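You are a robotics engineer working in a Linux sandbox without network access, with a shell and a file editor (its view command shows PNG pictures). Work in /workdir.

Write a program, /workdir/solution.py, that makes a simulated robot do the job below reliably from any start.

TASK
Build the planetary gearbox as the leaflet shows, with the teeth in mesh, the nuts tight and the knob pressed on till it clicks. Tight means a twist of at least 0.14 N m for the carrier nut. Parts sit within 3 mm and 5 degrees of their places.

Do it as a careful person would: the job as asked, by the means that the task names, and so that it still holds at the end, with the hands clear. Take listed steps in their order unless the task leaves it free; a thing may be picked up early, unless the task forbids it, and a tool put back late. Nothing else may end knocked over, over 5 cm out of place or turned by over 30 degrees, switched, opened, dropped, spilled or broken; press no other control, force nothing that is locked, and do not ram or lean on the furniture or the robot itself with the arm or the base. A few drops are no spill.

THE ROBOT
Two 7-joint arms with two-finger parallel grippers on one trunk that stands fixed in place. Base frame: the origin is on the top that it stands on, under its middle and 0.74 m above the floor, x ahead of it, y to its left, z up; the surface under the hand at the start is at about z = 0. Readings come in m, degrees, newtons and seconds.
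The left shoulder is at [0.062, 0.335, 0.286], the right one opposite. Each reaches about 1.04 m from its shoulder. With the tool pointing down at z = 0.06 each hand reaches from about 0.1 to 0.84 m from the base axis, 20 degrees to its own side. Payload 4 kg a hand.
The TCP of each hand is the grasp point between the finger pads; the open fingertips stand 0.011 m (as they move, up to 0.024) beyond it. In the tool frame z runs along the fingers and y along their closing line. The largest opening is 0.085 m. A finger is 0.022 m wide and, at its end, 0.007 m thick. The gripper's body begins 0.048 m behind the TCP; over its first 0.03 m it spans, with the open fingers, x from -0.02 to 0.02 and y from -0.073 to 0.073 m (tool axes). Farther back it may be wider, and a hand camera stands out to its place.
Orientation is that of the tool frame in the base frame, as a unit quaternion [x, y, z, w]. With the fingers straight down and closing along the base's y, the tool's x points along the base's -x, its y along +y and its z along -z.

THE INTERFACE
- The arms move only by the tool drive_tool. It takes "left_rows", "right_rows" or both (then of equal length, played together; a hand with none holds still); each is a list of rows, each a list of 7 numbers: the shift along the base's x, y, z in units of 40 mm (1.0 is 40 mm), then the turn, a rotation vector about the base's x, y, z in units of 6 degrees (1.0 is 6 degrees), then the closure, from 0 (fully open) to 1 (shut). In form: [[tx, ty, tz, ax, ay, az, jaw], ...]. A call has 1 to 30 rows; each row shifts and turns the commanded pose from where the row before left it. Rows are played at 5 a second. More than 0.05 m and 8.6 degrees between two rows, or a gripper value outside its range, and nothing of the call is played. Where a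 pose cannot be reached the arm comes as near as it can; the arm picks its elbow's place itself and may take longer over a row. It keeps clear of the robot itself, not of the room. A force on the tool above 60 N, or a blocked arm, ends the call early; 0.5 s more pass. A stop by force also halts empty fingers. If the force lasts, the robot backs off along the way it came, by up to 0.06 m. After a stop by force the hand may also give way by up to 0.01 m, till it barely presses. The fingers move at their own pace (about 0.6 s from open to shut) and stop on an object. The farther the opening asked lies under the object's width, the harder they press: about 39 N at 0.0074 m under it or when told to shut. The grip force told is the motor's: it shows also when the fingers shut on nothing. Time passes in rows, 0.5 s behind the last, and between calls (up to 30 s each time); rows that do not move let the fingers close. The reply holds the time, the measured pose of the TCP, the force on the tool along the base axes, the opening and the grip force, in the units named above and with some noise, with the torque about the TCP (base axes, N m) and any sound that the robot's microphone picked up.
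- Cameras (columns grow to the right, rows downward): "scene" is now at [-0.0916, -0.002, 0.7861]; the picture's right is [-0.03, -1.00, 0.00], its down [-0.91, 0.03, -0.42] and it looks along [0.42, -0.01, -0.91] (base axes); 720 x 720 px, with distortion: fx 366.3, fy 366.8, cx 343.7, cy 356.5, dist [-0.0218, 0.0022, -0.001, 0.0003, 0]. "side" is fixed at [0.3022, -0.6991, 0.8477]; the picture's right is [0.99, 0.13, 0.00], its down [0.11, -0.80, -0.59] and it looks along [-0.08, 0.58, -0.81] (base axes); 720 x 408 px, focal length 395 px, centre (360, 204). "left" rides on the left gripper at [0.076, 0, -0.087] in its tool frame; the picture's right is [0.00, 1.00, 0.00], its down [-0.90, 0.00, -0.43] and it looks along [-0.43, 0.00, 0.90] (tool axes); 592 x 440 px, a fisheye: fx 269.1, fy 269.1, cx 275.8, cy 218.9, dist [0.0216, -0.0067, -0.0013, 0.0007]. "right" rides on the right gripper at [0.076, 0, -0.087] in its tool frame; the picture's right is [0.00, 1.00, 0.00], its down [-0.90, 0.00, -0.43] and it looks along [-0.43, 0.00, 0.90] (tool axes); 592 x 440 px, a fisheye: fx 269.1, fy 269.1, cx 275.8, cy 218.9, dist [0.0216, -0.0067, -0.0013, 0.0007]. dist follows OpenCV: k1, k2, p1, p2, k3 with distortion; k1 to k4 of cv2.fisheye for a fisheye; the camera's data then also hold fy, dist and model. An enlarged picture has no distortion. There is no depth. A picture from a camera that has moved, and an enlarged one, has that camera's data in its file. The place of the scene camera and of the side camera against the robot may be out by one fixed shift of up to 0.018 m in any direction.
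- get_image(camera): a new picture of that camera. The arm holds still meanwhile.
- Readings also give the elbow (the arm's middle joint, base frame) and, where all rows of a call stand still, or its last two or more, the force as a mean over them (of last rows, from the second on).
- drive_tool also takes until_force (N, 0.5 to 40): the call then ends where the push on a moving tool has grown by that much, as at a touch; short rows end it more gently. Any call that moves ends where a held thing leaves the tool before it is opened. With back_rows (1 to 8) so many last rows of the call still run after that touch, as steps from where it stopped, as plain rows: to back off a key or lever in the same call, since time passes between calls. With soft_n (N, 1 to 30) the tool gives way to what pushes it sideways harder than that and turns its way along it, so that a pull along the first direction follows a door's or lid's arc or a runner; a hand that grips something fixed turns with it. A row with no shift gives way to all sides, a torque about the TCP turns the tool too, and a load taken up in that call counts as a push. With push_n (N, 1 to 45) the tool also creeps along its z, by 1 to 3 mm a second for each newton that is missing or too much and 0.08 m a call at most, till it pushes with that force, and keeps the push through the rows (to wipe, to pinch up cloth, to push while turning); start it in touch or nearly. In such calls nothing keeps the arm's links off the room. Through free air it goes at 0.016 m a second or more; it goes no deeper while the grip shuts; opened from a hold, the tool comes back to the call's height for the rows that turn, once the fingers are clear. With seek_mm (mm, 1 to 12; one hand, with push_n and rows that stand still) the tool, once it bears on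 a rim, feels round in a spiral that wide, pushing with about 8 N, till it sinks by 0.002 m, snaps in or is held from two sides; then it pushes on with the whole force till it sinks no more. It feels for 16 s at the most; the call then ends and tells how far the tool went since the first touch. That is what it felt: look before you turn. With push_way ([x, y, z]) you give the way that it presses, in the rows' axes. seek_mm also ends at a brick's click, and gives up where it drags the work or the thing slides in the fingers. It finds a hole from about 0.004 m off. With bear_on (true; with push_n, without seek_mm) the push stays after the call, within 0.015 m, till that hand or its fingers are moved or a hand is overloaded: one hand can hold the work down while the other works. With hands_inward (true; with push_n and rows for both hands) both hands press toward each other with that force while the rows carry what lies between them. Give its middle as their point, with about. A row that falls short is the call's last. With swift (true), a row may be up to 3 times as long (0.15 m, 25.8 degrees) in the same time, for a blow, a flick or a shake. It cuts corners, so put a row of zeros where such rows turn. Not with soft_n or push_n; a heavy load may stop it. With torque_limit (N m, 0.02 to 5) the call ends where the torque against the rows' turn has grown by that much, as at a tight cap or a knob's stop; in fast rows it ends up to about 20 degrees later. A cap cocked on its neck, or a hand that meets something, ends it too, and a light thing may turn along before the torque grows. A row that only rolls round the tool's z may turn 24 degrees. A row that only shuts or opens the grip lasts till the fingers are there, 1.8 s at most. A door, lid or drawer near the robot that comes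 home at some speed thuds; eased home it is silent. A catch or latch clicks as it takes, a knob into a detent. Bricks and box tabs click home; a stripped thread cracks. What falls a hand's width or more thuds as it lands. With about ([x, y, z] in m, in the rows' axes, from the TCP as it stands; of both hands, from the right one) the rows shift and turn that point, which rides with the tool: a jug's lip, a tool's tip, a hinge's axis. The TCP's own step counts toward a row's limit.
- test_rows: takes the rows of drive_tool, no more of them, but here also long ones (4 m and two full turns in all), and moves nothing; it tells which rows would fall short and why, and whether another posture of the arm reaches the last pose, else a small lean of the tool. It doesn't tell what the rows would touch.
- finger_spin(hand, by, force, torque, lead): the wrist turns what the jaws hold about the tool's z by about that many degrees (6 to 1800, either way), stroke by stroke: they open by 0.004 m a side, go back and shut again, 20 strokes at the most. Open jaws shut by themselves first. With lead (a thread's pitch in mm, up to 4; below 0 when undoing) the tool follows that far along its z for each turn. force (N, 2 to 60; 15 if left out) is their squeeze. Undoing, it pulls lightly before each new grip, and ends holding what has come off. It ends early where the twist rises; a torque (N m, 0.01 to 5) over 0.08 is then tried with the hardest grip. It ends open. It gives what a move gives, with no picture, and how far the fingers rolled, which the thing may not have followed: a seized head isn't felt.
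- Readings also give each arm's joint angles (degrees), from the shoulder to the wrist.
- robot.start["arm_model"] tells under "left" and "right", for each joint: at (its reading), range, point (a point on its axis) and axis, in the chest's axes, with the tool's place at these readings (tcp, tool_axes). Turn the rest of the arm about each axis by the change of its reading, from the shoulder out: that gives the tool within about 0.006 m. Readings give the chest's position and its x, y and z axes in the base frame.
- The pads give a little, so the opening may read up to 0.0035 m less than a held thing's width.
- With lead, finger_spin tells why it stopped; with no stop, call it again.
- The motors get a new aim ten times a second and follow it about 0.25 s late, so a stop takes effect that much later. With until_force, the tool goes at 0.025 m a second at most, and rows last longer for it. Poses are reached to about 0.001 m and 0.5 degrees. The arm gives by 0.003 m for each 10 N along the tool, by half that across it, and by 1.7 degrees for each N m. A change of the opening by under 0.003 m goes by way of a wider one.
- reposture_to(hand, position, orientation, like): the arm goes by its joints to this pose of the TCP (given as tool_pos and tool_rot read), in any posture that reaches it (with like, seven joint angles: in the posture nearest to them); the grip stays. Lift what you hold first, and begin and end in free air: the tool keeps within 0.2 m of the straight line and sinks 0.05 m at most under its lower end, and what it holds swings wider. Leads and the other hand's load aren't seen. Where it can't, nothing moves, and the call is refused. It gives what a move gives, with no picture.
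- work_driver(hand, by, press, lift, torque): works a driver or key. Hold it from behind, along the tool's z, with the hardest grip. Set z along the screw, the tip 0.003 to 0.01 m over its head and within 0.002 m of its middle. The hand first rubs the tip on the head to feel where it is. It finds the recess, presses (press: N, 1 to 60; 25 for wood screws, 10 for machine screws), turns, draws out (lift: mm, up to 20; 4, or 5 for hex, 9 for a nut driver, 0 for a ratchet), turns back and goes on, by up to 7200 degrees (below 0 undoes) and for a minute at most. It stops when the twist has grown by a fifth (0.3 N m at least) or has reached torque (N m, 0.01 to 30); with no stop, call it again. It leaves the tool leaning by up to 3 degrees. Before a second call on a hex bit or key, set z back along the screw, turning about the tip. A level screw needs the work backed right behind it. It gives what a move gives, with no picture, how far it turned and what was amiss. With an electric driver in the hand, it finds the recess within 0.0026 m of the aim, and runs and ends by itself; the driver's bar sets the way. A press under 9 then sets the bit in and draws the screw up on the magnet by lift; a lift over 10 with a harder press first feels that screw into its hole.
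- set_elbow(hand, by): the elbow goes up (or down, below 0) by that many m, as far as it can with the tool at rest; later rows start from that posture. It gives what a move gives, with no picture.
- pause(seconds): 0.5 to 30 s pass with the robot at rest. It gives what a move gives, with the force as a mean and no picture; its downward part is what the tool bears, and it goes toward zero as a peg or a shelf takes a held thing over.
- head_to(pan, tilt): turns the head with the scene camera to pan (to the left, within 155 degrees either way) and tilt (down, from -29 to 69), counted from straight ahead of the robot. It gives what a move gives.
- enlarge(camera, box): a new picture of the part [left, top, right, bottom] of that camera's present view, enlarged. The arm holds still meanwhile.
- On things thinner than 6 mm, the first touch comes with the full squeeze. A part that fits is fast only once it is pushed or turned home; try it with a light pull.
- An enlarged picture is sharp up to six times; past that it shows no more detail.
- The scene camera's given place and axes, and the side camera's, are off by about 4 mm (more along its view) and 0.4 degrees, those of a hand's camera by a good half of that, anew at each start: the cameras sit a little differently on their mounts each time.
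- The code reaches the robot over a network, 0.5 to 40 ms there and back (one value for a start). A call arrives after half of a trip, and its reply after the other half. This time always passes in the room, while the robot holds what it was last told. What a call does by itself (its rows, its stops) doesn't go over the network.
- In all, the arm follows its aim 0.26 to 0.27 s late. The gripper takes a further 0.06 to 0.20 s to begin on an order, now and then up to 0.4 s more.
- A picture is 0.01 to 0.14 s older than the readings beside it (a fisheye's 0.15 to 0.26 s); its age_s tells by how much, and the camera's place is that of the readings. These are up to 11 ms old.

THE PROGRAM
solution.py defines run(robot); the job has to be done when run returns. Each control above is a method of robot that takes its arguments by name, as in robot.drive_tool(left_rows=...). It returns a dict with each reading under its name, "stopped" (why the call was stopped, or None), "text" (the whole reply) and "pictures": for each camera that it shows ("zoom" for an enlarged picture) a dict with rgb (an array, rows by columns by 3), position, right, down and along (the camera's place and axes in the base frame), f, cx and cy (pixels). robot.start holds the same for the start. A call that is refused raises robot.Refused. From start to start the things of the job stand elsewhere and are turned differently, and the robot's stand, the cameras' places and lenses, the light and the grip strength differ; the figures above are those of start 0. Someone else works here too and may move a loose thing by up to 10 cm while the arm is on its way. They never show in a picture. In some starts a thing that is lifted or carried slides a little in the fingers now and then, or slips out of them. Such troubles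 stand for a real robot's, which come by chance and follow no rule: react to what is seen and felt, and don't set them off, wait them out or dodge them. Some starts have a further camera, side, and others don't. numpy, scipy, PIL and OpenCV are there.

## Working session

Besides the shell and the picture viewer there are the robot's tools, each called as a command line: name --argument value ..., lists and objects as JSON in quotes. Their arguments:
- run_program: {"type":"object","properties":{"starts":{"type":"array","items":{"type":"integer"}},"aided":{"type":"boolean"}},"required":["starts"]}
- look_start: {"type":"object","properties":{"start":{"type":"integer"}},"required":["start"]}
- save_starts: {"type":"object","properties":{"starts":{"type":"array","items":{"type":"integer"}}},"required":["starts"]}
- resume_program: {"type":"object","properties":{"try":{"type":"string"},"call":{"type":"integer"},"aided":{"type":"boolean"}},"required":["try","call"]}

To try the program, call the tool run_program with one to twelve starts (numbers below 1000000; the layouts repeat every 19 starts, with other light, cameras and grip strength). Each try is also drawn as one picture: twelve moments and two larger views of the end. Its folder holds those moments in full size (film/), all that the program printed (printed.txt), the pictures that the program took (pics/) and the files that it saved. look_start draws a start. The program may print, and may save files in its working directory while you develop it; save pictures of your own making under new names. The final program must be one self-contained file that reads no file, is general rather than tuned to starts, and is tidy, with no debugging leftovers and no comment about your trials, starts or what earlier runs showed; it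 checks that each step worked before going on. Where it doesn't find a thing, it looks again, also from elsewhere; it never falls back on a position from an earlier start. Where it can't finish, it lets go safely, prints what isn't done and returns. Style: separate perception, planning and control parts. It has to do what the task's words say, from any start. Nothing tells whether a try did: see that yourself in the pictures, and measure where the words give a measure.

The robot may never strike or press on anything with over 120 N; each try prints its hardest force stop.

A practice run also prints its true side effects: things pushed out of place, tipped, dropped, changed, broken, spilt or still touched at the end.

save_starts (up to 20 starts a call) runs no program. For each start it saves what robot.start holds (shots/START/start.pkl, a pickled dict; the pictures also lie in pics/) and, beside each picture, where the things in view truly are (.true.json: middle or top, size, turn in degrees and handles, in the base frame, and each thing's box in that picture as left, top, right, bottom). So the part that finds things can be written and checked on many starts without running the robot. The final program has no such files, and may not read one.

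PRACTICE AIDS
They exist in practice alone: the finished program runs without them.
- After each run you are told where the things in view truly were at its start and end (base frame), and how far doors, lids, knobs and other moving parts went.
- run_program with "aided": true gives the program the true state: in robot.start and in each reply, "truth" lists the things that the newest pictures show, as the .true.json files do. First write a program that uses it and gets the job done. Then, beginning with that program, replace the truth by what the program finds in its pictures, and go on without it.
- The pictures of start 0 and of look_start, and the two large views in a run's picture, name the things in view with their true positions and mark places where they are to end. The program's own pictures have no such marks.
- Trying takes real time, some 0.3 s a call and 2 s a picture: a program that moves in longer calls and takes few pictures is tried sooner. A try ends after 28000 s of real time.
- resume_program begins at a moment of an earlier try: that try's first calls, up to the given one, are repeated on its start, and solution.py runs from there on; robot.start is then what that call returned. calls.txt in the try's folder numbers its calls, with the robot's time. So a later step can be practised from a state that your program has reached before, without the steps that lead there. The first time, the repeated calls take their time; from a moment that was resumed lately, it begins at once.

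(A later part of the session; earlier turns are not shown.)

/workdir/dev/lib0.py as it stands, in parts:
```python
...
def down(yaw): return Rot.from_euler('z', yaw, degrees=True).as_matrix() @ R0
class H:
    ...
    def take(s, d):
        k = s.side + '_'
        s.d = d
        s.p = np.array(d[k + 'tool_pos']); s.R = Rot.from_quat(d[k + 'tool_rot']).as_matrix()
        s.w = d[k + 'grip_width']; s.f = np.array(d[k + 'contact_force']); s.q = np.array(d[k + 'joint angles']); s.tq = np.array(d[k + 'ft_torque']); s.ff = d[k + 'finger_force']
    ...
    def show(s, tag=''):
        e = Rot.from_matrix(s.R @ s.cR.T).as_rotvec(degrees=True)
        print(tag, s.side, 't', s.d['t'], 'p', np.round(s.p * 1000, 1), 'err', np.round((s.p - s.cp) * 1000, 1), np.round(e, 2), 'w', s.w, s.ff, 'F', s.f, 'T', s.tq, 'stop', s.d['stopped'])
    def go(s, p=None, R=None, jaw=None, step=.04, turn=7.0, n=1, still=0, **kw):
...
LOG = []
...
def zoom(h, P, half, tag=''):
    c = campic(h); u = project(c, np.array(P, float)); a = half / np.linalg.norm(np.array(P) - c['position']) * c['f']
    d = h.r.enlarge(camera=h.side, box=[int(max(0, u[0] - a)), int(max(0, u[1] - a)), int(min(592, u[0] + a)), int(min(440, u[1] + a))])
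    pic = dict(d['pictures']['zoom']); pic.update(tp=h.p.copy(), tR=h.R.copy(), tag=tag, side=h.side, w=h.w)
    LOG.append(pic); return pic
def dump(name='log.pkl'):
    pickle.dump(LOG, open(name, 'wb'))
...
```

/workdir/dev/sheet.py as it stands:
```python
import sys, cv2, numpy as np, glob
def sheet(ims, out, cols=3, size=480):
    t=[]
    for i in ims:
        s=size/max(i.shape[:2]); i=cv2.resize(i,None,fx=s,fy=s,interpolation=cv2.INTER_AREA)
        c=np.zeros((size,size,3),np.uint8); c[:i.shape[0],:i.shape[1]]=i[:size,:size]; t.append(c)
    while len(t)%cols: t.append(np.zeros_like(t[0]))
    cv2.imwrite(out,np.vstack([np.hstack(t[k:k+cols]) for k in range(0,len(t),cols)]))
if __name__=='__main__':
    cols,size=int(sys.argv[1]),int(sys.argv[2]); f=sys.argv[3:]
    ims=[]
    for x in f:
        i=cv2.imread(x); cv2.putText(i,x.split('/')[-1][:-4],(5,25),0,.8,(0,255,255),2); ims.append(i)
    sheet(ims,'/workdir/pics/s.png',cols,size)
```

View /workdir/pics/s.png

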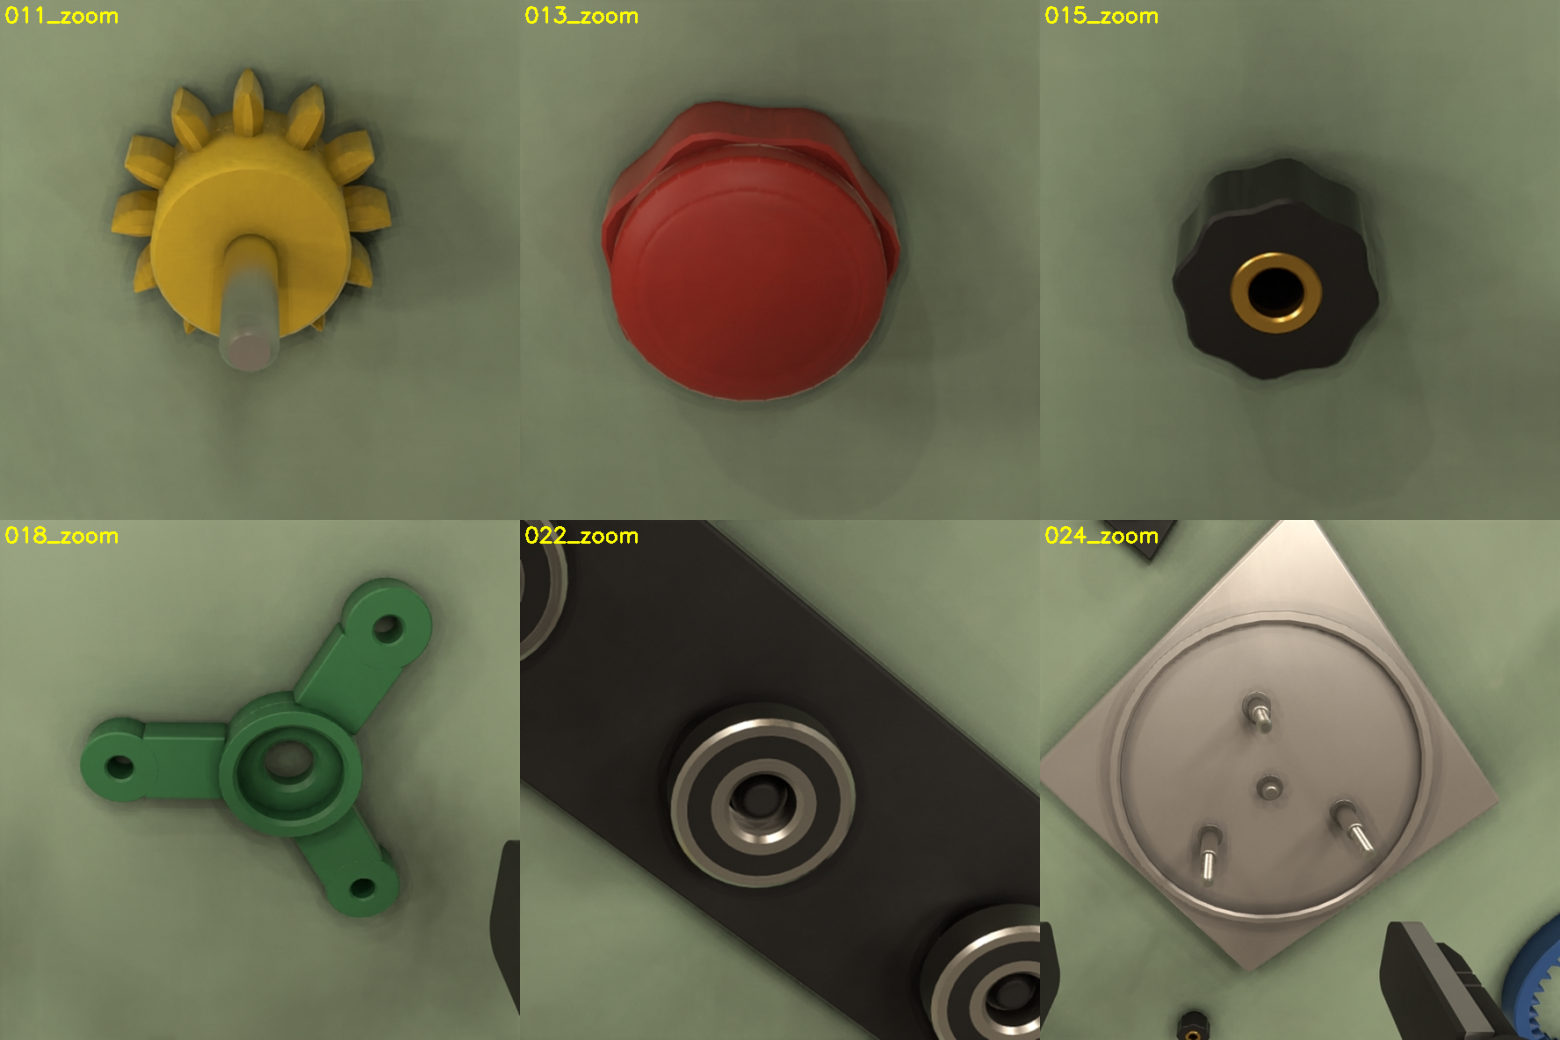

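```bash
cd /workdir; cat > dev/k0.py <<'EOF'
def spin(axis, angle):
    return Rot.from_rotvec(np.multiply.outer(np.asarray(angle, float), np.asarray(axis, float))).as_matrix()
class Kin:
    def __init__(s, model, chest):
        pts = np.array(model['point']) + chest; ax = np.array(model['axis']); ax /= np.linalg.norm(ax, axis=1)[:, None]
        tcp = np.array(model['tcp']) + chest; Rt = np.array(model['tool_axes']).T
        for i, a in enumerate(np.radians(model['at'])):
            R = spin(ax[i], -a)
            pts[i+1:] = (pts[i+1:] - pts[i]) @ R.T + pts[i]; ax[i+1:] = ax[i+1:] @ R.T
            tcp = R @ (tcp - pts[i]) + pts[i]; Rt = R @ Rt
        s.pts, s.ax, s.tcp, s.Rt = pts, ax, tcp, Rt
    def fk(s, q):
        R = np.eye(3); t = np.zeros(3); P = []; A = []
        for i, a in enumerate(np.radians(q)):
            P.append(R @ s.pts[i] + t); A.append(R @ s.ax[i])
            Ri = spin(s.ax[i], a); t = t + R @ (s.pts[i] - Ri @ s.pts[i]); R = R @ Ri
        return R @ s.tcp + t, R @ s.Rt, np.array(P), np.array(A)
    def ik(s, p, R, q0):
        q = np.array(q0, float); free = [0, 1, 3, 4, 5, 6]
        for _ in range(60):
            t, Rt, P, A = s.fk(q)
            e = np.r_[p - t, .3 * Rot.from_matrix(R @ Rt.T).as_rotvec()]
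            if np.linalg.norm(e) < 1e-5: break
            J = np.vstack([np.cross(A, t - P).T, .3 * A.T])[:, free]
            dq = np.degrees(J.T @ np.linalg.solve(J @ J.T + 1e-4 * np.eye(6), e))
            q[free] += dq * min(1, 20 / np.abs(dq).max())
        return (q + 180) % 360 - 180
EOF
cat > /tmp/t.py <<'EOF'
exec(open('dev/lib0.py').read()); exec(open('dev/k0.py').read())
np.set_printoptions(precision=4,suppress=True,linewidth=150)
for i in (0,1,7):
    s=pickle.load(open(f'shots/{i}/start.pkl','rb'))
    for side in ('left','right'):
        k=Kin(s['arm_model'][side],np.array(s['chest position']))
        if i==0: print(k.pts,k.ax,k.tcp,k.Rt,sep='\n')
        p=s['pictures'][side]; R=Rot.from_quat(s[side+'_tool_rot']).as_matrix()
        print(i,side,R.T@(p['position']-s[side+'_tool_pos']),R.T@p['along'],R.T@p['right'],p['f'],p['cx'],p['cy'],p['dist'],p['rgb'].shape)
        if i==0: print(k.ik(np.array([.264,-.051,.1]),down(90 if side=='left' else -90),[0,30,0,100,0,50,0]))
EOF
python3 /tmp/t.py
```

```text
[[0.06   0.3301 0.1574]
 [0.06   0.3354 0.2857]
 [0.06   0.3418 0.4962]
 [0.06   0.3355 0.7065]
 [0.06   0.3291 0.9149]
 [0.06   0.3289 1.0208]
 [0.06   0.3288 1.1883]]
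[[ 0.      0.     -1.    ]
 [ 0.0001  1.      0.    ]
 [ 0.0001 -0.      1.    ]
 [ 0.0001  1.     -0.    ]
 [ 0.      0.      1.    ]
 [ 0.      1.     -0.    ]
 [-0.0001  0.0001  1.    ]]
[0.06   0.3288 1.3303]
[[-1.     -0.     -0.0001]
 [ 0.     -1.      0.0001]
 [-0.0001  0.0001  1.    ]]
0 left [ 0.0758  0.0003 -0.0868] [-0.4302 -0.0006  0.9027] [-0.0018  1.     -0.0002] 269.1 275.8 218.9 [ 0.0216 -0.0067 -0.0013  0.0007] (440, 592, 3)
[ 61.6549  31.8406   0.     106.177   -0.0074  41.9863  28.3433]
[[ 0.06   -0.3299  0.1574]
 [ 0.06   -0.3353  0.2857]
 [ 0.06   -0.3417  0.4961]
 [ 0.06   -0.3352  0.7065]
 [ 0.0599 -0.3289  0.9148]
 [ 0.0599 -0.3287  1.0208]
 [ 0.0599 -0.3285  1.1883]]
[[ 0.      0.      1.    ]
 [ 0.      1.      0.    ]
 [ 0.0001 -0.     -1.    ]
 [-0.0001  1.     -0.0001]
 [ 0.0001 -0.0001 -1.    ]
 [-0.0001  1.     -0.0001]
 [ 0.0001 -0.0001 -1.    ]]
[ 0.06   -0.3284  1.3303]
[[-1.      0.     -0.0001]
 [-0.     -1.      0.0001]
 [-0.0001  0.0001  1.    ]]
0 right [ 0.0762  0.0007 -0.0865] [-0.4298 -0.0005  0.903 ] [-0.0011  1.      0.0001] 269.1 275.8 218.9 [ 0.0216 -0.0067 -0.0013  0.0007] (440, 592, 3)
[ 53.5923  23.8974   0.     122.2302  -0.0102  33.8806  36.4038]
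1 left [ 0.0752  0.0003 -0.087 ] [-0.4322 -0.0001  0.9018] [-0.0011  1.     -0.0004] 269.1 275.8 218.9 [ 0.0216 -0.0067 -0.0013  0.0007] (440, 592, 3)
1 right [ 0.0753  0.0007 -0.0869] [-0.4314 -0.0007  0.9022] [-0.0006  1.      0.0005] 269.1 275.8 218.9 [ 0.0216 -0.0067 -0.0013  0.0007] (440, 592, 3)
7 left [ 0.0754 -0.0004 -0.0866] [-0.4316 -0.0008  0.902 ] [-0.0001  1.      0.0007] 269.1 275.8 218.9 [ 0.0216 -0.0067 -0.0013  0.0007] (440, 592, 3)
7 right [ 0.0751  0.0003 -0.0865] [-0.4315 -0.001   0.9021] [-0.0004  1.      0.001 ] 269.1 275.8 218.9 [ 0.0216 -0.0067 -0.0013  0.0007] (440, 592, 3)
```

```bash
cd /workdir; cat >> dev/k0.py <<'EOF'
def posture(h, p, R):
    k = Kin(h.r.start['arm_model'][h.side], np.array(h.r.start['chest position'])) if 'arm_model' in h.r.start else pickle.load(open('/workdir/dev/kin.pkl','rb'))[h.side]
    sg = -1 if h.side == 'left' else 1
    d = np.asarray(p) - k.pts[0]
    return k.ik(np.array(p, float), R, [sg * np.degrees(np.arctan2(d[1], d[0])), 25, 0, 110, 0, 45, 0])
def repost(h, p, R):
    q = posture(h, p, R)
    d = h.r.reposture_to(hand=h.side, position=[float(x) for x in p], orientation=[float(x) for x in Rot.from_matrix(R).as_quat()], like=[float(x) for x in q])
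    h.take(d); h.cp, h.cR = np.array(p, float), R.copy(); h.show('rep'); print(np.round(q), h.q)
    return d
EOF
cat > dev/e2.py <<'EOF'
def run(robot):
    h = H(robot, 'right'); l = H(robot, 'left')
    t0 = time.time()
    l.go([.42, .2, .33])
    d = repost(l, [.30, .22, .25], down(150)); print(d['text'][-300:])
    h.go([.40, -.25, .33])
    repost(h, [.264, -.051, .2], down(-126))
    B = np.array([.264, -.051, 0])
    h.go(B + [0, 0, .12]); print(h.q)
    for i in range(3): h.take(robot.pause(seconds=.5)); h.show('pause')
    for dx in (.001, .0005, .0002, -.0002, -.0005, -.001, -.004, 0.004):
        h.go(h.cp + [dx, 0, 0])
    for yaw, z, off in ((-126, .12, 0), (-36, .12, 0), (-216, .12, 0), (-266, .10, 0), (-170, .16, 0), (-80, .095, 0), (0, .10, 0)):
        a = Rot.from_matrix(down(yaw) @ h.cR.T).as_rotvec(degrees=True)[2]
        cur = getattr(h, 'yaw', -126)
        if abs(yaw - cur) > 150: h.go(R=down((yaw + cur) / 2))
        h.yaw = yaw
        h.go(B + [0, 0, z], down(yaw), still=2); print(h.q)
        zoom(h, B + [0, 0, .02], .085, 'base'); zoom(h, B + [0, 0, .03], .05, 'base')
    print(time.time() - t0)
    h.go(B + [0, 0, .2], down(-90), still=2)
    for cam in ('scene', 'side', 'left', 'right'):
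        p = dict(robot.get_image(camera=cam)['pictures'][cam]); p.update(tag=cam, rd={k: v for k, v in h.d.items() if k not in ('pictures', 'truth')}); LOG.append(p)
    # left hand looks level at the right hand
    l.go([.30, .22, .27], Rot.from_euler('x', -60, degrees=True).as_matrix() @ down(90), still=2); print(l.q)
    p = dict(robot.get_image(camera='left')['pictures']['left']); p.update(tag='left', rd={k: v for k, v in l.d.items() if k not in ('pictures', 'truth')}); LOG.append(p)
    dump()
EOF
cat dev/lib0.py dev/k0.py dev/e2.py > solution.py
```

```text
(no output)
```

run_program --starts '[0]'

```text
start 0: the program ran to its end; ended at 64 s after 45 calls; force stops 0; side effects: none; picture: runs/004_start0/film.png
truly, at the start (base frame, m): gearbox base middle [0.264, -0.051, 0.03], turned -91.0 degrees; ring gear middle [0.19, 0.18, 0.008], turned -95.0 degrees; ball bearing middle [0.225, -0.173, 0.016], turned -81.0 degrees; ball bearing middle [0.232, -0.216, 0.016], turned -81.0 degrees; ball bearing middle [0.239, -0.26, 0.016], turned -81.0 degrees; ball bearing middle [0.247, -0.303, 0.016], turned -81.0 degrees; ball bearing middle [0.254, -0.346, 0.016], turned -81.0 degrees; sun gear middle [0.359, -0.224, 0.024], turned -119.0 degrees; planet gear middle [0.228, 0.344, 0.011], turned -177.0 degrees; planet gear middle [0.319, 0.274, 0.011], turned -137.0 degrees; planet gear middle [0.101, 0.023, 0.011], turned 125.0 degrees; planet carrier middle [0.493, -0.444, 0.006], turned 179.0 degrees; carrier nut middle [0.397, 0.037, 0.007], turned 179.0 degrees; carrier nut middle [0.406, -0.412, 0.007], turned -98.0 degrees; carrier nut middle [0.412, -0.145, 0.007], turned 40.0 degrees; drive knob middle [0.362, -0.352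, 0.009], turned -5.0 degrees
truly, at the end (base frame, m): gearbox base middle [0.264, -0.051, 0.03], turned -91.0 degrees; ring gear middle [0.19, 0.18, 0.008], turned -95.0 degrees; ball bearing middle [0.225, -0.173, 0.016], turned -81.0 degrees; ball bearing middle [0.232, -0.216, 0.016], turned -81.0 degrees; ball bearing middle [0.239, -0.26, 0.016], turned -81.0 degrees; ball bearing middle [0.247, -0.303, 0.016], turned -81.0 degrees; ball bearing middle [0.254, -0.346, 0.016], turned -81.0 degrees; sun gear middle [0.359, -0.224, 0.024], turned -119.0 degrees; planet gear middle [0.228, 0.344, 0.011], turned -177.0 degrees; planet gear middle [0.319, 0.274, 0.011], turned -137.0 degrees; planet gear middle [0.101, 0.023, 0.011], turned 125.0 degrees; planet carrier middle [0.493, -0.444, 0.006], turned 179.0 degrees; carrier nut middle [0.397, 0.037, 0.007], turned 179.0 degrees; carrier nut middle [0.406, -0.412, 0.007], turned -98.0 degrees; carrier nut middle [0.412, -0.145, 0.007], turned 40.0 degrees; drive knob middle [0.362, -0.352, 0.009], turned -5.0 degrees
25] w 0.085 0.2 F [ 0.   0.2 -0.4] T [-0.02  0.   -0.02] stop None
 right t 28.2 p [264.1 -51.2 119.3] err [-0.9 -0.2 -0.7] [-0.05  0.1  -0.25] w 0.085 0.2 F [ 0.   0.1 -0.1] T [ 0.02  0.04 -0.03] stop None
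 right t 29.0 p [262.9 -51.2 119.3] err [-1.1 -0.2 -0.7] [-0.05  0.1  -0.25] w 0.085 0.0 F [-0.5 -0.7 -0.2] T [ 0.   -0.01  0.02] stop None
 right t 29.7 p [259.5 -51.4 119.5] err [-0.5 -0.4 -0.5] [-0.05  0.1  -0.25] w 0.085 0.0 F [0.2 0.3 0.9] T [ 0.01 -0.02  0.06] stop None
 right t 30.5 p [263.9 -51.  119.2] err [-0.1  0.  -0.8] [-0.05  0.1  -0.25] w 0.085 0.1 F [-0.3  0.5 -0.5] T [ 0.01  0.02 -0.01] stop None
 right t 31.6 p [263.8 -51.  119.4] err [-0.2  0.  -0.6] [-0.05  0.1  -0.25] w 0.085 0.1 F [0.5 0.  0.1] T [-0.02 -0.01 -0.03] stop None
[ 53.7  21.4   0.2 120.9  -0.3  37.8   0.4]
 right t 35.3 p [264.1 -51.  118.6] err [ 0.1  0.  -1.4] [ 0.11 -0.04  0.11] w 0.085 0.1 F [0.1 1.1 0.6] T [0.01 0.03 0.03] stop None
[ 34.3  23.8 -25.1 120.4  15.8  38.8  74.2]
 right t 38.5 p [264.1 -50.1 119.2] err [ 0.1  0.9 -0.8] [ 0.2  0.1 -0.1] w 0.085 0.0 F [ 0.2 -0.1  0.1] T [-0.03 -0.03 -0.02] stop None
 right t 42.0 p [263.  -51.2 120.9] err [-1.  -0.2  0.9] [ 0.22 -0.07 -0.  ] w 0.085 0.0 F [-0.4  0.3  0.1] T [ 0.02  0.   -0.01] stop None
[ 71.3  21.7  22.7 121.8 -13.2  38.6 -75.7]
 right t 44.7 p [263.8 -51.7 100.4] err [-0.2 -0.7  0.4] [ 0.01 -0.16 -0.11] w 0.085 0.2 F [-0.3  1.3  0. ] T [ 0.01 -0.01  0.03] stop None
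[  79.6   26.1   34.5  123.3  -24.2   37.2 -114.3]
 right t 48.5 p [265.1 -50.8 160.4] err [1.1 0.2 0.4] [ 0.24 -0.09  0.21] w 0.085 0.0 F [-0.6  0.   0.6] T [-0.01  0.01 -0.01] stop None
[ 62.8  16.5  11.7 117.9  -4.7  45.8 -38.1]
 right t 52.1 p [263.2 -51.5  94.9] err [-0.8 -0.5 -0.1] [-0.16 -0.01  0.14] w 0.085 0.1 F [ 0.7 -0.3  0.2] T [-0.02  0.05  0.01] stop None
[ 46.5  25.1  -9.7 122.3   7.8  33.3  38.4]
 right t 55.5 p [264.3 -50.5 100.2] err [0.3 0.5 0.2] [ 0.23 -0.11 -0.11] w 0.085 0.2 F [ 0.4 -0.3  0.4] T [0.02 0.   0.04] stop None
[ 29.3  27.9 -32.4 121.5  24.7  36.8 101.2]
38.42828917503357
 right t 59.2 p [263.7 -51.4 201.4] err [-0.3 -0.4  1.4] [ 0.08 -0.08  0.4 ] w 0.085 0.1 F [-0.1 -1.  -0.6] T [ 0.   -0.01  0.04] stop None
 left t 63.8 p [300.  221.8 268.5] err [ 0.   1.8 -1.5] [2.41 1.   1.57] w 0.0851 0.0 F [-0.1 -0.1 -0.7] T [ 0.02  0.   -0.02] stop stopped in row 14 (left hand): the arm was blocked (upper arm on something outside); the commanded pose is now the measured one
[ 92.1 -27.6 112.2 133.  -33.3  61.1 128.7]
```

```bash
cd /workdir; cut -c1-150 runs/004_start0/printed.txt | head -32; python3 dev/sheet.py 2 720 $(ls runs/004_start0/pics/*.png | tail -5 | grep -v right)
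```

```text
 left t 1.8 p [421.8 198.9 328.2] err [ 1.8 -1.1 -1.8] [-0.23 -0.23  0.  ] w 0.0851 0.0 F [-0.5  0.1 -0.3] T [-0.03  0.    0.02] stop None
rep left t 10.1 p [299.3 220.4 250.2] err [-0.7  0.4  0.2] [0.14 0.08 0.09] w 0.0851 0.2 F [-0.1 -0.3 -1.2] T [-0.02  0.04  0.01] stop None
[ 24.  -2.   0. 120.  -0.  62.   6.] [ 12.4  -1.6 -11.7 119.4  -0.2  62.2   5.9]
03, -0.02, -0.03]
right_grip_width: 0.085
right_finger_force: 0.0
right_joint angles: [47.6, 26.8, 75.0, 92.5, -26.2, 80.9, -149.9]
right_elbow: [0.2009, -0.19, 0.6596]
chest position: [-0.0, 0.0001, 0.2857]
chest axes: [[1.0, 0.0, 0.0], [0.0, 1.0, 0.0], [0.0, 0.0, 1.0]]
head pan, tilt: [-1.7, 65.3]
 right t 11.5 p [ 401.5 -249.8  330. ] err [1.5 0.2 0. ] [-0.11 -0.23 -0.  ] w 0.085 0.0 F [0.5 0.  0.2] T [-0.05 -0.01  0.  ] stop None
rep right t 20.2 p [263.9 -51.2 200.1] err [-0.1 -0.2  0.1] [-0.05  0.1  -0.25] w 0.085 0.1 F [ 0.1 -0.4 -1. ] T [-0.01  0.02 -0.03] stop None
[ 54.  13.   0. 114.  -0.  54.   0.] [ 54.3  12.7   0.9 113.7  -0.4  53.7   0.6]
 right t 21.4 p [262.5 -51.3 121.1] err [-1.5 -0.3  1.1] [-0.1   0.2  -0.25] w 0.085 0.0 F [-0.2  0.1 -0.1] T [ 0.04 -0.01  0.02] stop None
[ 53.9  21.2   0.3 120.8  -0.3  38.3   0.4]
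pause right t 22.4 p [262.5 -51.3 121.1] err [-1.5 -0.3  1.1] [-0.05  0.1  -0.25] w 0.085 0.0 F [-0.1 -1.2 -0.2] T [ 0.01 -0.01  0.01] stop None
pause right t 23.4 p [262.5 -51.3 121.1] err [-1.5 -0.3  1.1] [-0.05  0.1  -0.25] w 0.085 0.0 F [0.2 0.  0.2] T [-0.03 -0.01  0.03] stop None
pause right t 24.5 p [262.5 -51.3 121.1] err [-1.5 -0.3  1.1] [-0.05  0.1  -0.25] w 0.085 0.1 F [0.3 0.1 0.1] T [-0.02  0.03  0.02] stop None
 right t 25.2 p [264.8 -51.4 120.3] err [-0.2 -0.4  0.3] [-0.05  0.1  -0.25] w 0.085 0.0 F [-0.8 -0.2  0.2] T [0.02 0.01 0.  ] stop None
 right t 26.0 p [265.3 -51.3 120.7] err [-0.2 -0.3  0.7] [-0.05  0.1  -0.25] w 0.085 0.0 F [-0.4  0.2 -0.1] T [-0.03  0.01  0.  ] stop None
 right t 26.7 p [266.2 -51.5 120.5] err [ 0.5 -0.5  0.5] [-0.05  0.1  -0.25] w 0.085 0.0 F [ 0.5 -0.1  0.3] T [ 0.02  0.01 -0.03] stop None
 right t 27.5 p [265.1 -51.4 119.3] err [-0.4 -0.4 -0.7] [-0.05  0.1  -0.25] w 0.085 0.2 F [ 0.   0.2 -0.4] T [-0.02  0.   -0.02] stop None
 right t 28.2 p [264.1 -51.2 119.3] err [-0.9 -0.2 -0.7] [-0.05  0.1  -0.25] w 0.085 0.2 F [ 0.   0.1 -0.1] T [ 0.02  0.04 -0.03] stop None
 right t 29.0 p [262.9 -51.2 119.3] err [-1.1 -0.2 -0.7] [-0.05  0.1  -0.25] w 0.085 0.0 F [-0.5 -0.7 -0.2] T [ 0.   -0.01  0.02] stop None
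 right t 29.7 p [259.5 -51.4 119.5] err [-0.5 -0.4 -0.5] [-0.05  0.1  -0.25] w 0.085 0.0 F [0.2 0.3 0.9] T [ 0.01 -0.02  0.06] stop None
 right t 30.5 p [263.9 -51.  119.2] err [-0.1  0.  -0.8] [-0.05  0.1  -0.25] w 0.085 0.1 F [-0.3  0.5 -0.5] T [ 0.01  0.02 -0.01] stop None
 right t 31.6 p [263.8 -51.  119.4] err [-0.2  0.  -0.6] [-0.05  0.1  -0.25] w 0.085 0.1 F [0.5 0.  0.1] T [-0.02 -0.01 -0.03] stop None
[ 53.7  21.4   0.2 120.9  -0.3  37.8   0.4]
 right t 35.3 p [264.1 -51.  118.6] err [ 0.1  0.  -1.4] [ 0.11 -0.04  0.11] w 0.085 0.1 F [0.1 1.1 0.6] T [0.01 0.03 0.03] stop None
[ 34.3  23.8 -25.1 120.4  15.8  38.8  74.2]
 right t 38.5 p [264.1 -50.1 119.2] err [ 0.1  0.9 -0.8] [ 0.2  0.1 -0.1] w 0.085 0.0 F [ 0.2 -0.1  0.1] T [-0.03 -0.03 -0.02] stop None
```

View /workdir/pics/s.png

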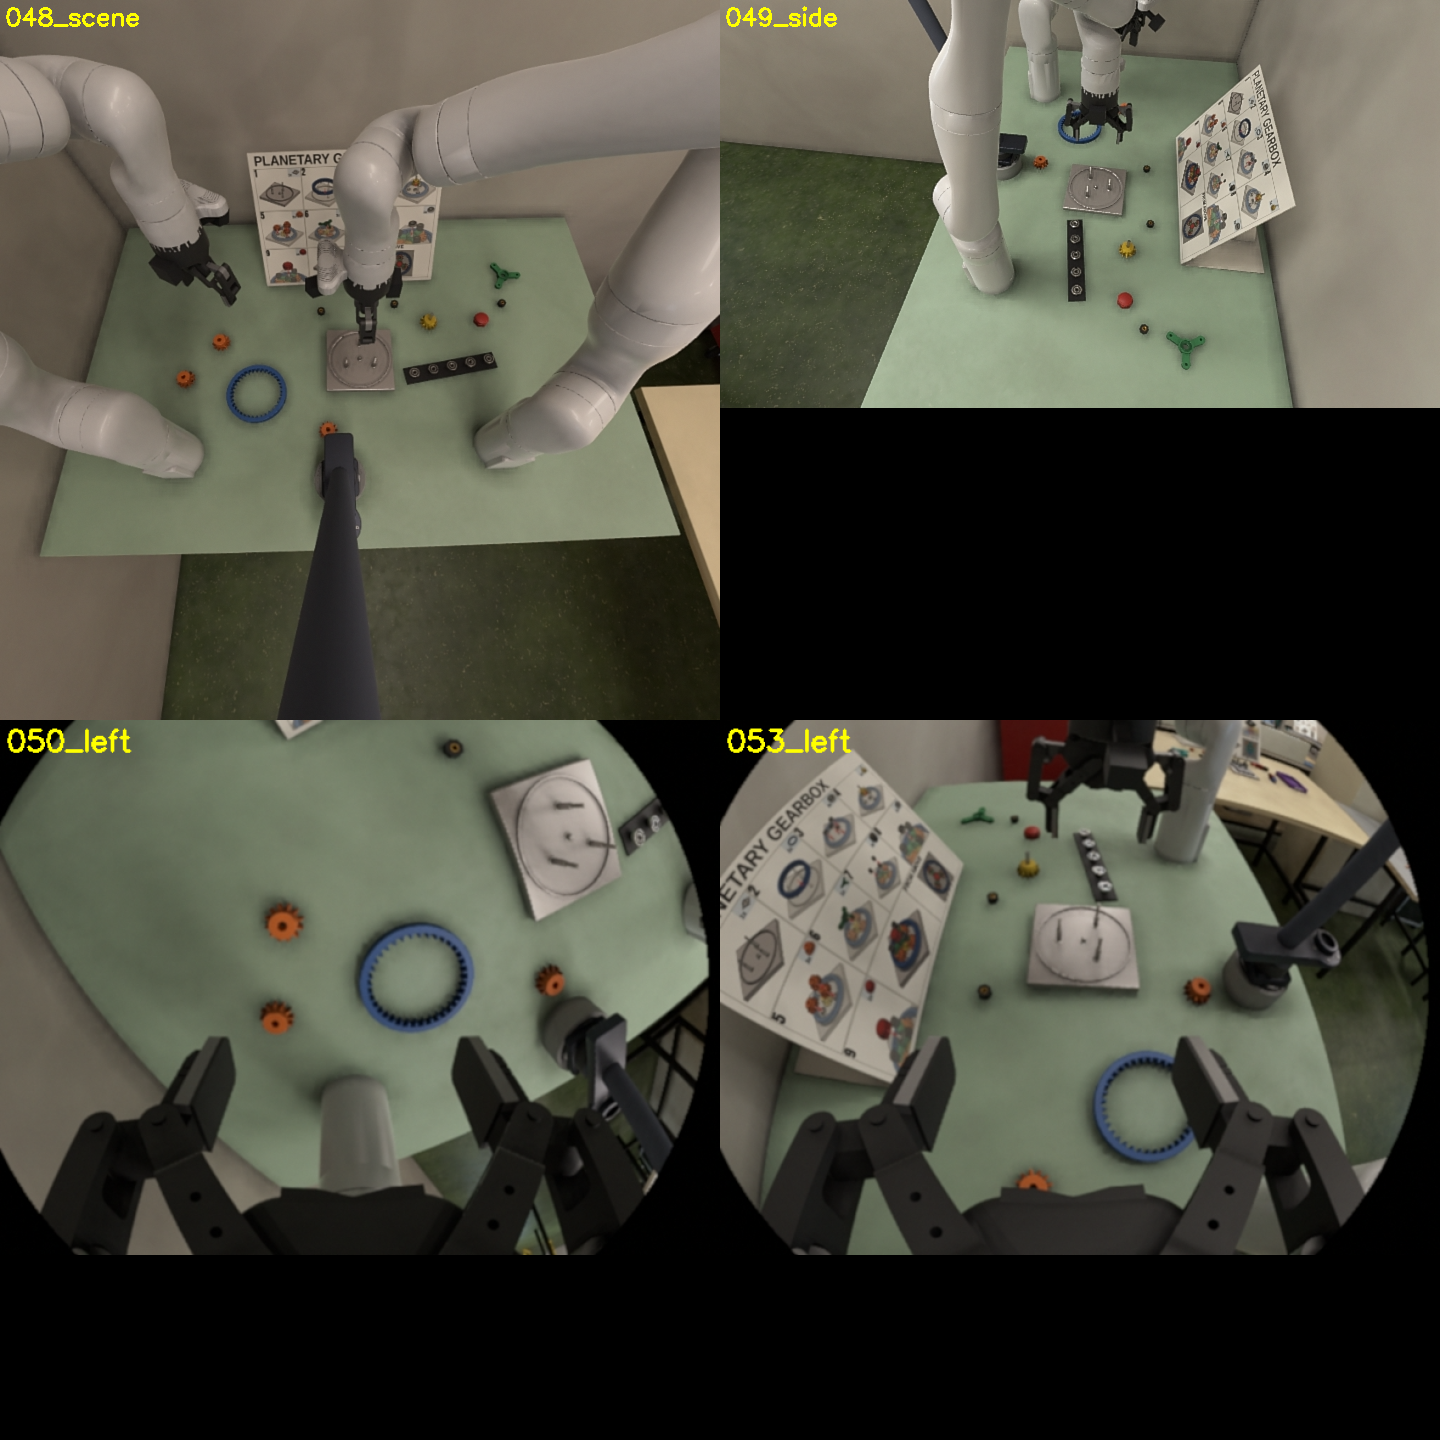

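```bash
cd /workdir
ls runs/004_start0/pics/*zoom.png | tr '\n' ' '; python3 dev/sheet.py 3 520 $(ls runs/004_start0/pics/*zoom.png | sed -n '1p;3p;5p;2p;8p;12p')
```

```text
runs/004_start0/pics/022_zoom.png runs/004_start0/pics/023_zoom.png runs/004_start0/pics/025_zoom.png runs/004_start0/pics/026_zoom.png runs/004_start0/pics/030_zoom.png runs/004_start0/pics/031_zoom.png runs/004_start0/pics/034_zoom.png runs/004_start0/pics/035_zoom.png runs/004_start0/pics/037_zoom.png runs/004_start0/pics/038_zoom.png runs/004_start0/pics/041_zoom.png runs/004_start0/pics/042_zoom.png runs/004_start0/pics/044_zoom.png runs/004_start0/pics/045_zoom.png 
```

View /workdir/pics/s.png

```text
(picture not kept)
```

```bash
cd /workdir; cat > dev/v0.py <<'EOF'
import numpy as np, cv2, pickle
from scipy.spatial.transform import Rotation as Rot
from scipy.optimize import least_squares
from scipy.ndimage import gaussian_filter1d
np.set_printoptions(precision=3,suppress=True,linewidth=150)
class View:
    def __init__(s, pic, fix=np.zeros(6)):
        s.pic=pic; s.rgb=pic['rgb']; s.set(fix)
    def set(s, fix):
        p=s.pic; A=np.array([p['right'],p['down'],p['along']]).T
        U,_,V=np.linalg.svd(A); A=U@V
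        s.o=np.array(p['position'])+A@fix[:3]; s.A=A@Rot.from_rotvec(fix[3:]).as_matrix()
    def project(s,P):
        p=s.pic; v=(np.asarray(P)-s.o)@s.A
        x,y=v[...,0]/v[...,2],v[...,1]/v[...,2]; m=p.get('model')
        if m=='fisheye':
            k=p['dist']; r=np.hypot(v[...,0],v[...,1])+1e-12; t=np.arctan2(r,v[...,2])
            g=t*(1+k[0]*t**2+k[1]*t**4+k[2]*t**6+k[3]*t**8)/r; x,y=v[...,0]*g,v[...,1]*g
        elif m=='radial':
            k1,k2,p1,p2,k3=p['dist']; r2=x*x+y*y; g=1+k1*r2+k2*r2**2+k3*r2**3
            x,y=x*g+2*p1*x*y+p2*(r2+2*x*x),y*g+p1*(r2+2*y*y)+2*p2*x*y
        return np.stack([p['cx']+p['f']*x-HALF,p['cy']+p.get('fy',p['f'])*y-HALF],-1)
    def ray(s,uv):
        p=s.pic; uv=np.asarray(uv,float)+HALF
        return np.stack([(uv[...,0]-p['cx'])/p['f'],(uv[...,1]-p['cy'])/p.get('fy',p['f']),np.ones(uv.shape[:-1])],-1)@s.A.T
    def plane(s,uv,z):
        d=s.ray(uv); return s.o+d*((z-s.o[2])/d[...,2])[...,None]
    def sample(s,img,P):
        uv=s.project(P).astype(np.float32)
        return cv2.remap(img,uv[...,0],uv[...,1],cv2.INTER_LINEAR,borderMode=cv2.BORDER_CONSTANT,borderValue=np.nan if img.dtype==np.float32 else 0)
    def top(s,c,z,half,n=500):
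        g=np.linspace(half,-half,n); X,Y=np.meshgrid(g,g,indexing='ij')
        return s.sample(s.rgb,np.stack([c[0]+X,c[1]+Y,0*X+z],-1))
HALF=0.5
def edges(v,img,P,N,w,n=41):
    t=np.linspace(-w,w,n); prof=v.sample(img,P[:,None]+t[None,:,None]*N[:,None])
    ok=np.isfinite(prof).all(1); g=-gaussian_filter1d(np.nan_to_num(prof),1.2,axis=1,order=1,mode='nearest')
    k=g[:,1:-1].argmax(1)+1; i=np.arange(len(P)); a,b,c=g[i,k-1],g[i,k],g[i,k+1]
    off=t[k]+(t[1]-t[0])*np.clip(.5*(a-c)/(a-2*b+c-1e-12),-1,1)
    return v.project(P+off[:,None]*N),b*ok
def draw(v,curves,scale=2):
    im=cv2.resize(v.rgb[...,::-1].copy(),None,fx=scale,fy=scale,interpolation=cv2.INTER_CUBIC)
    for c in curves:
        for u in (v.project(c)+.5)*scale-.5:
            if np.isfinite(u).all() and abs(u).max()<5000: cv2.circle(im,(int(round(u[0])),int(round(u[1]))),1,(255,255,0),-1)
    return im
def circ(c,r,z,n=40):
    a=np.linspace(0,2*np.pi,n,endpoint=False); return np.stack([c[0]+r*np.cos(a),c[1]+r*np.sin(a),0*a+z],-1)
EOF
cat > /tmp/t.py <<'EOF'
import sys; sys.path.insert(0,'dev')
import v0; from v0 import *
L=[p for p in pickle.load(open('runs/004_start0/log.pkl','rb')) if p['tag']=='base']
for p in L[::2]: print(p['tR'].T@(p['position']-p['tp'])*1000)
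V=[View(p) for p in L[::2]]
def feat(v):
    f=cv2.GaussianBlur(v.rgb.astype(np.float32),(0,0),.8); return (f[...,0]-f[...,1])/(f.sum(-1)+20)
def model(x):
    cx,cy,a,h,z=x[:5]; t=np.linspace(-.9,.9,30); P=[];N=[]
    for k in range(4):
        b=a+k*np.pi/2; n=np.array([np.cos(b),np.sin(b),0]); e=np.array([-n[1],n[0],0])
        P.append(np.array([cx,cy,z])+h*n+t[:,None]*h*e); N.append(np.tile(n,(30,1)))
    return np.vstack(P),np.vstack(N)
for half in (.5,0):
  v0.HALF=half
  x=np.r_[.264,-.051,np.radians(-91),.076,.012,np.zeros(6)]
  for w in (.006,.003,.002):
    obs=[]
    for v in V:
        v.set(x[5:]); P,N=model(x); uv,s=edges(v,feat(v),P,N,w); ok=s>.3*np.percentile(s,75); obs.append((uv,ok))
    def res(x,split=False):
        P,N=model(x); r=[]
        for v,(uv,ok) in zip(V,obs):
            v.set(x[5:]); r.append(((v.plane(uv,x[4])-P)*N).sum(1)[ok]*1000)
        if split: return r
        return np.r_[np.concatenate(r),x[5:8]/.003*.1,x[8:]/.005*.1]
    o=least_squares(res,x,loss='cauchy',f_scale=.15,x_scale=.001); x=o.x
    print(half,w,x[:2]*1000,np.degrees(x[2]),x[3:8]*1000,np.degrees(x[8:]),np.median(abs(o.fun)))
  for v,(uv,ok) in zip(V,obs):
    v.set(x[5:])
    def r1(y):
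        P,N=model(np.r_[y,x[3:5]]); return ((v.plane(uv,x[4])-P)*N).sum(1)[ok]*1000
    o=least_squares(r1,x[:3],loss='cauchy',f_scale=.15,x_scale=.001); print(ok.sum(),(o.x-x[:3])*[1000,1000,57.3],np.median(abs(o.fun)))
  if half==.5: np.save('/tmp/x.npy',x)
EOF
python3 /tmp/t.py
```

```text
[ 75.836  -0.623 -86.735]
[ 76.406   0.089 -86.553]
[ 74.922  -0.33  -86.492]
[ 75.354   0.165 -86.994]
[ 75.576  -0.773 -86.52 ]
[ 76.855  -0.557 -86.517]
[ 76.127   0.394 -86.751]
0.5 0.006 [264.062 -50.789] -90.94905868980096 [75.926 17.252  1.634  2.109 -3.908] [ 0.076  0.109 -0.038] 0.11445912447983475
0.5 0.003 [264.101 -50.772] -91.08532210055628 [75.912 17.337  1.614  2.199 -3.835] [0.087 0.1   0.093] 0.11329147207908515
0.5 0.002 [264.104 -50.759] -91.06600601576137 [75.964 15.673  1.656  1.462 -2.457] [0.077 0.094 0.059] 0.11984062558627857
106 [-0.078 -0.175  0.033] 0.07472850524199245
106 [ 0.06   0.137 -0.   ] 0.06313704585509587
105 [-0.107  0.121  0.032] 0.08887877524309669
116 [ 0.047 -0.064  0.019] 0.07118829158131738
117 [ 0.084  0.073 -0.074] 0.13265180583172909
115 [-0.011  0.117 -0.045] 0.09141564600386154
120 [-0.025 -0.092 -0.008] 0.10650923858530224
0 0.006 [264.059 -50.789] -91.0357978187096 [75.966 14.746  1.848  1.175 -1.782] [0.066 0.091 0.031] 0.1139002562145719
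0 0.003 [264.097 -50.777] -91.13304548526354 [75.978 15.873  1.821  1.636 -2.724] [0.056 0.087 0.126] 0.11720682746278593
0 0.002 [264.116 -50.768] -91.15908685401187 [75.899 15.566  1.86   1.57  -2.211] [0.077 0.077 0.139] 0.11783907605939177
106 [-0.078 -0.141  0.029] 0.07022226427028505
106 [0.045 0.164 0.01 ] 0.0692261444028007
105 [-0.092  0.108  0.028] 0.09454152384018624
116 [ 0.055 -0.067  0.012] 0.06433650606968674
116 [ 0.07   0.046 -0.055] 0.12249833674987998
115 [-0.016  0.133 -0.041] 0.1100208282524037
120 [ 0.007 -0.095 -0.026] 0.09812777659975286
```

```bash
cd /workdir; cat > /tmp/t.py <<'EOF'
import sys; sys.path.insert(0,'dev')
import v0; from v0 import *
L=[p for p in pickle.load(open('runs/004_start0/log.pkl','rb')) if p['tag']=='base']
x=np.load('/tmp/x.npy'); print(L[1]['rgb'].shape)
k=L[1]['rgb'].shape[0]/520
def tri(items):
    A=np.zeros((3,3));b=np.zeros(3)
    for i,uv in items:
        v=View(L[i],x[5:]); d=v.ray(np.array(uv)*k); d/=np.linalg.norm(d); M=np.eye(3)-np.outer(d,d); A+=M; b+=M@v.o
    P=np.linalg.solve(A,b); return P*1000-[*(x[:2]*1000),0],[np.round(View(L[i],x[5:]).project(P)/k-uv,1) for i,uv in items]
print('stub',tri([(1,(255,249)),(7,(251,238)),(11,(254,246))]))
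for P in ([(1,(56,252))],[(1,(272,501))],[(1,(431,219))],[(7,(378,171))],[(7,(40,319))],[(7,(333,482))],[(11,(130,466))],[(11,(181,157))]):
    v=View(L[P[0][0]],x[5:]); print(P,[np.round((v.plane(np.array(P[0][1])*k,z)[:2]-x[:2])*1000,1) for z in (.060,.063)])
EOF
python3 /tmp/t.py
```

```text
(592, 592, 3)
stub (array([-0.123, -0.368, 24.084]), [array([-0.2, -0.5]), array([ 0.4, -0.1]), array([0.2, 0.5])])
[(1, (56, 252))] [array([-18.8,  30.9]), array([-17.5,  31.5])]
[(1, (272, 501))] [array([-19.9, -32.8]), array([-18.5, -31. ])]
[(1, (431, 219))] [array([35.5, -1.8]), array([35.7, -0.5])]
[(7, (378, 171))] [array([-19.1, -29.8]), array([-18.6, -30.9])]
[(7, (40, 319))] [array([36.2,  1.2]), array([35.5, -0.6])]
[(7, (333, 482))] [array([-18.3,  33.6]), array([-17.8,  31.1])]
[(11, (130, 466))] [array([-18.3, -33. ]), array([-18.2, -30.4])]
[(11, (181, 157))] [array([-17.2,  30. ]), array([-17.1,  31.1])]
```

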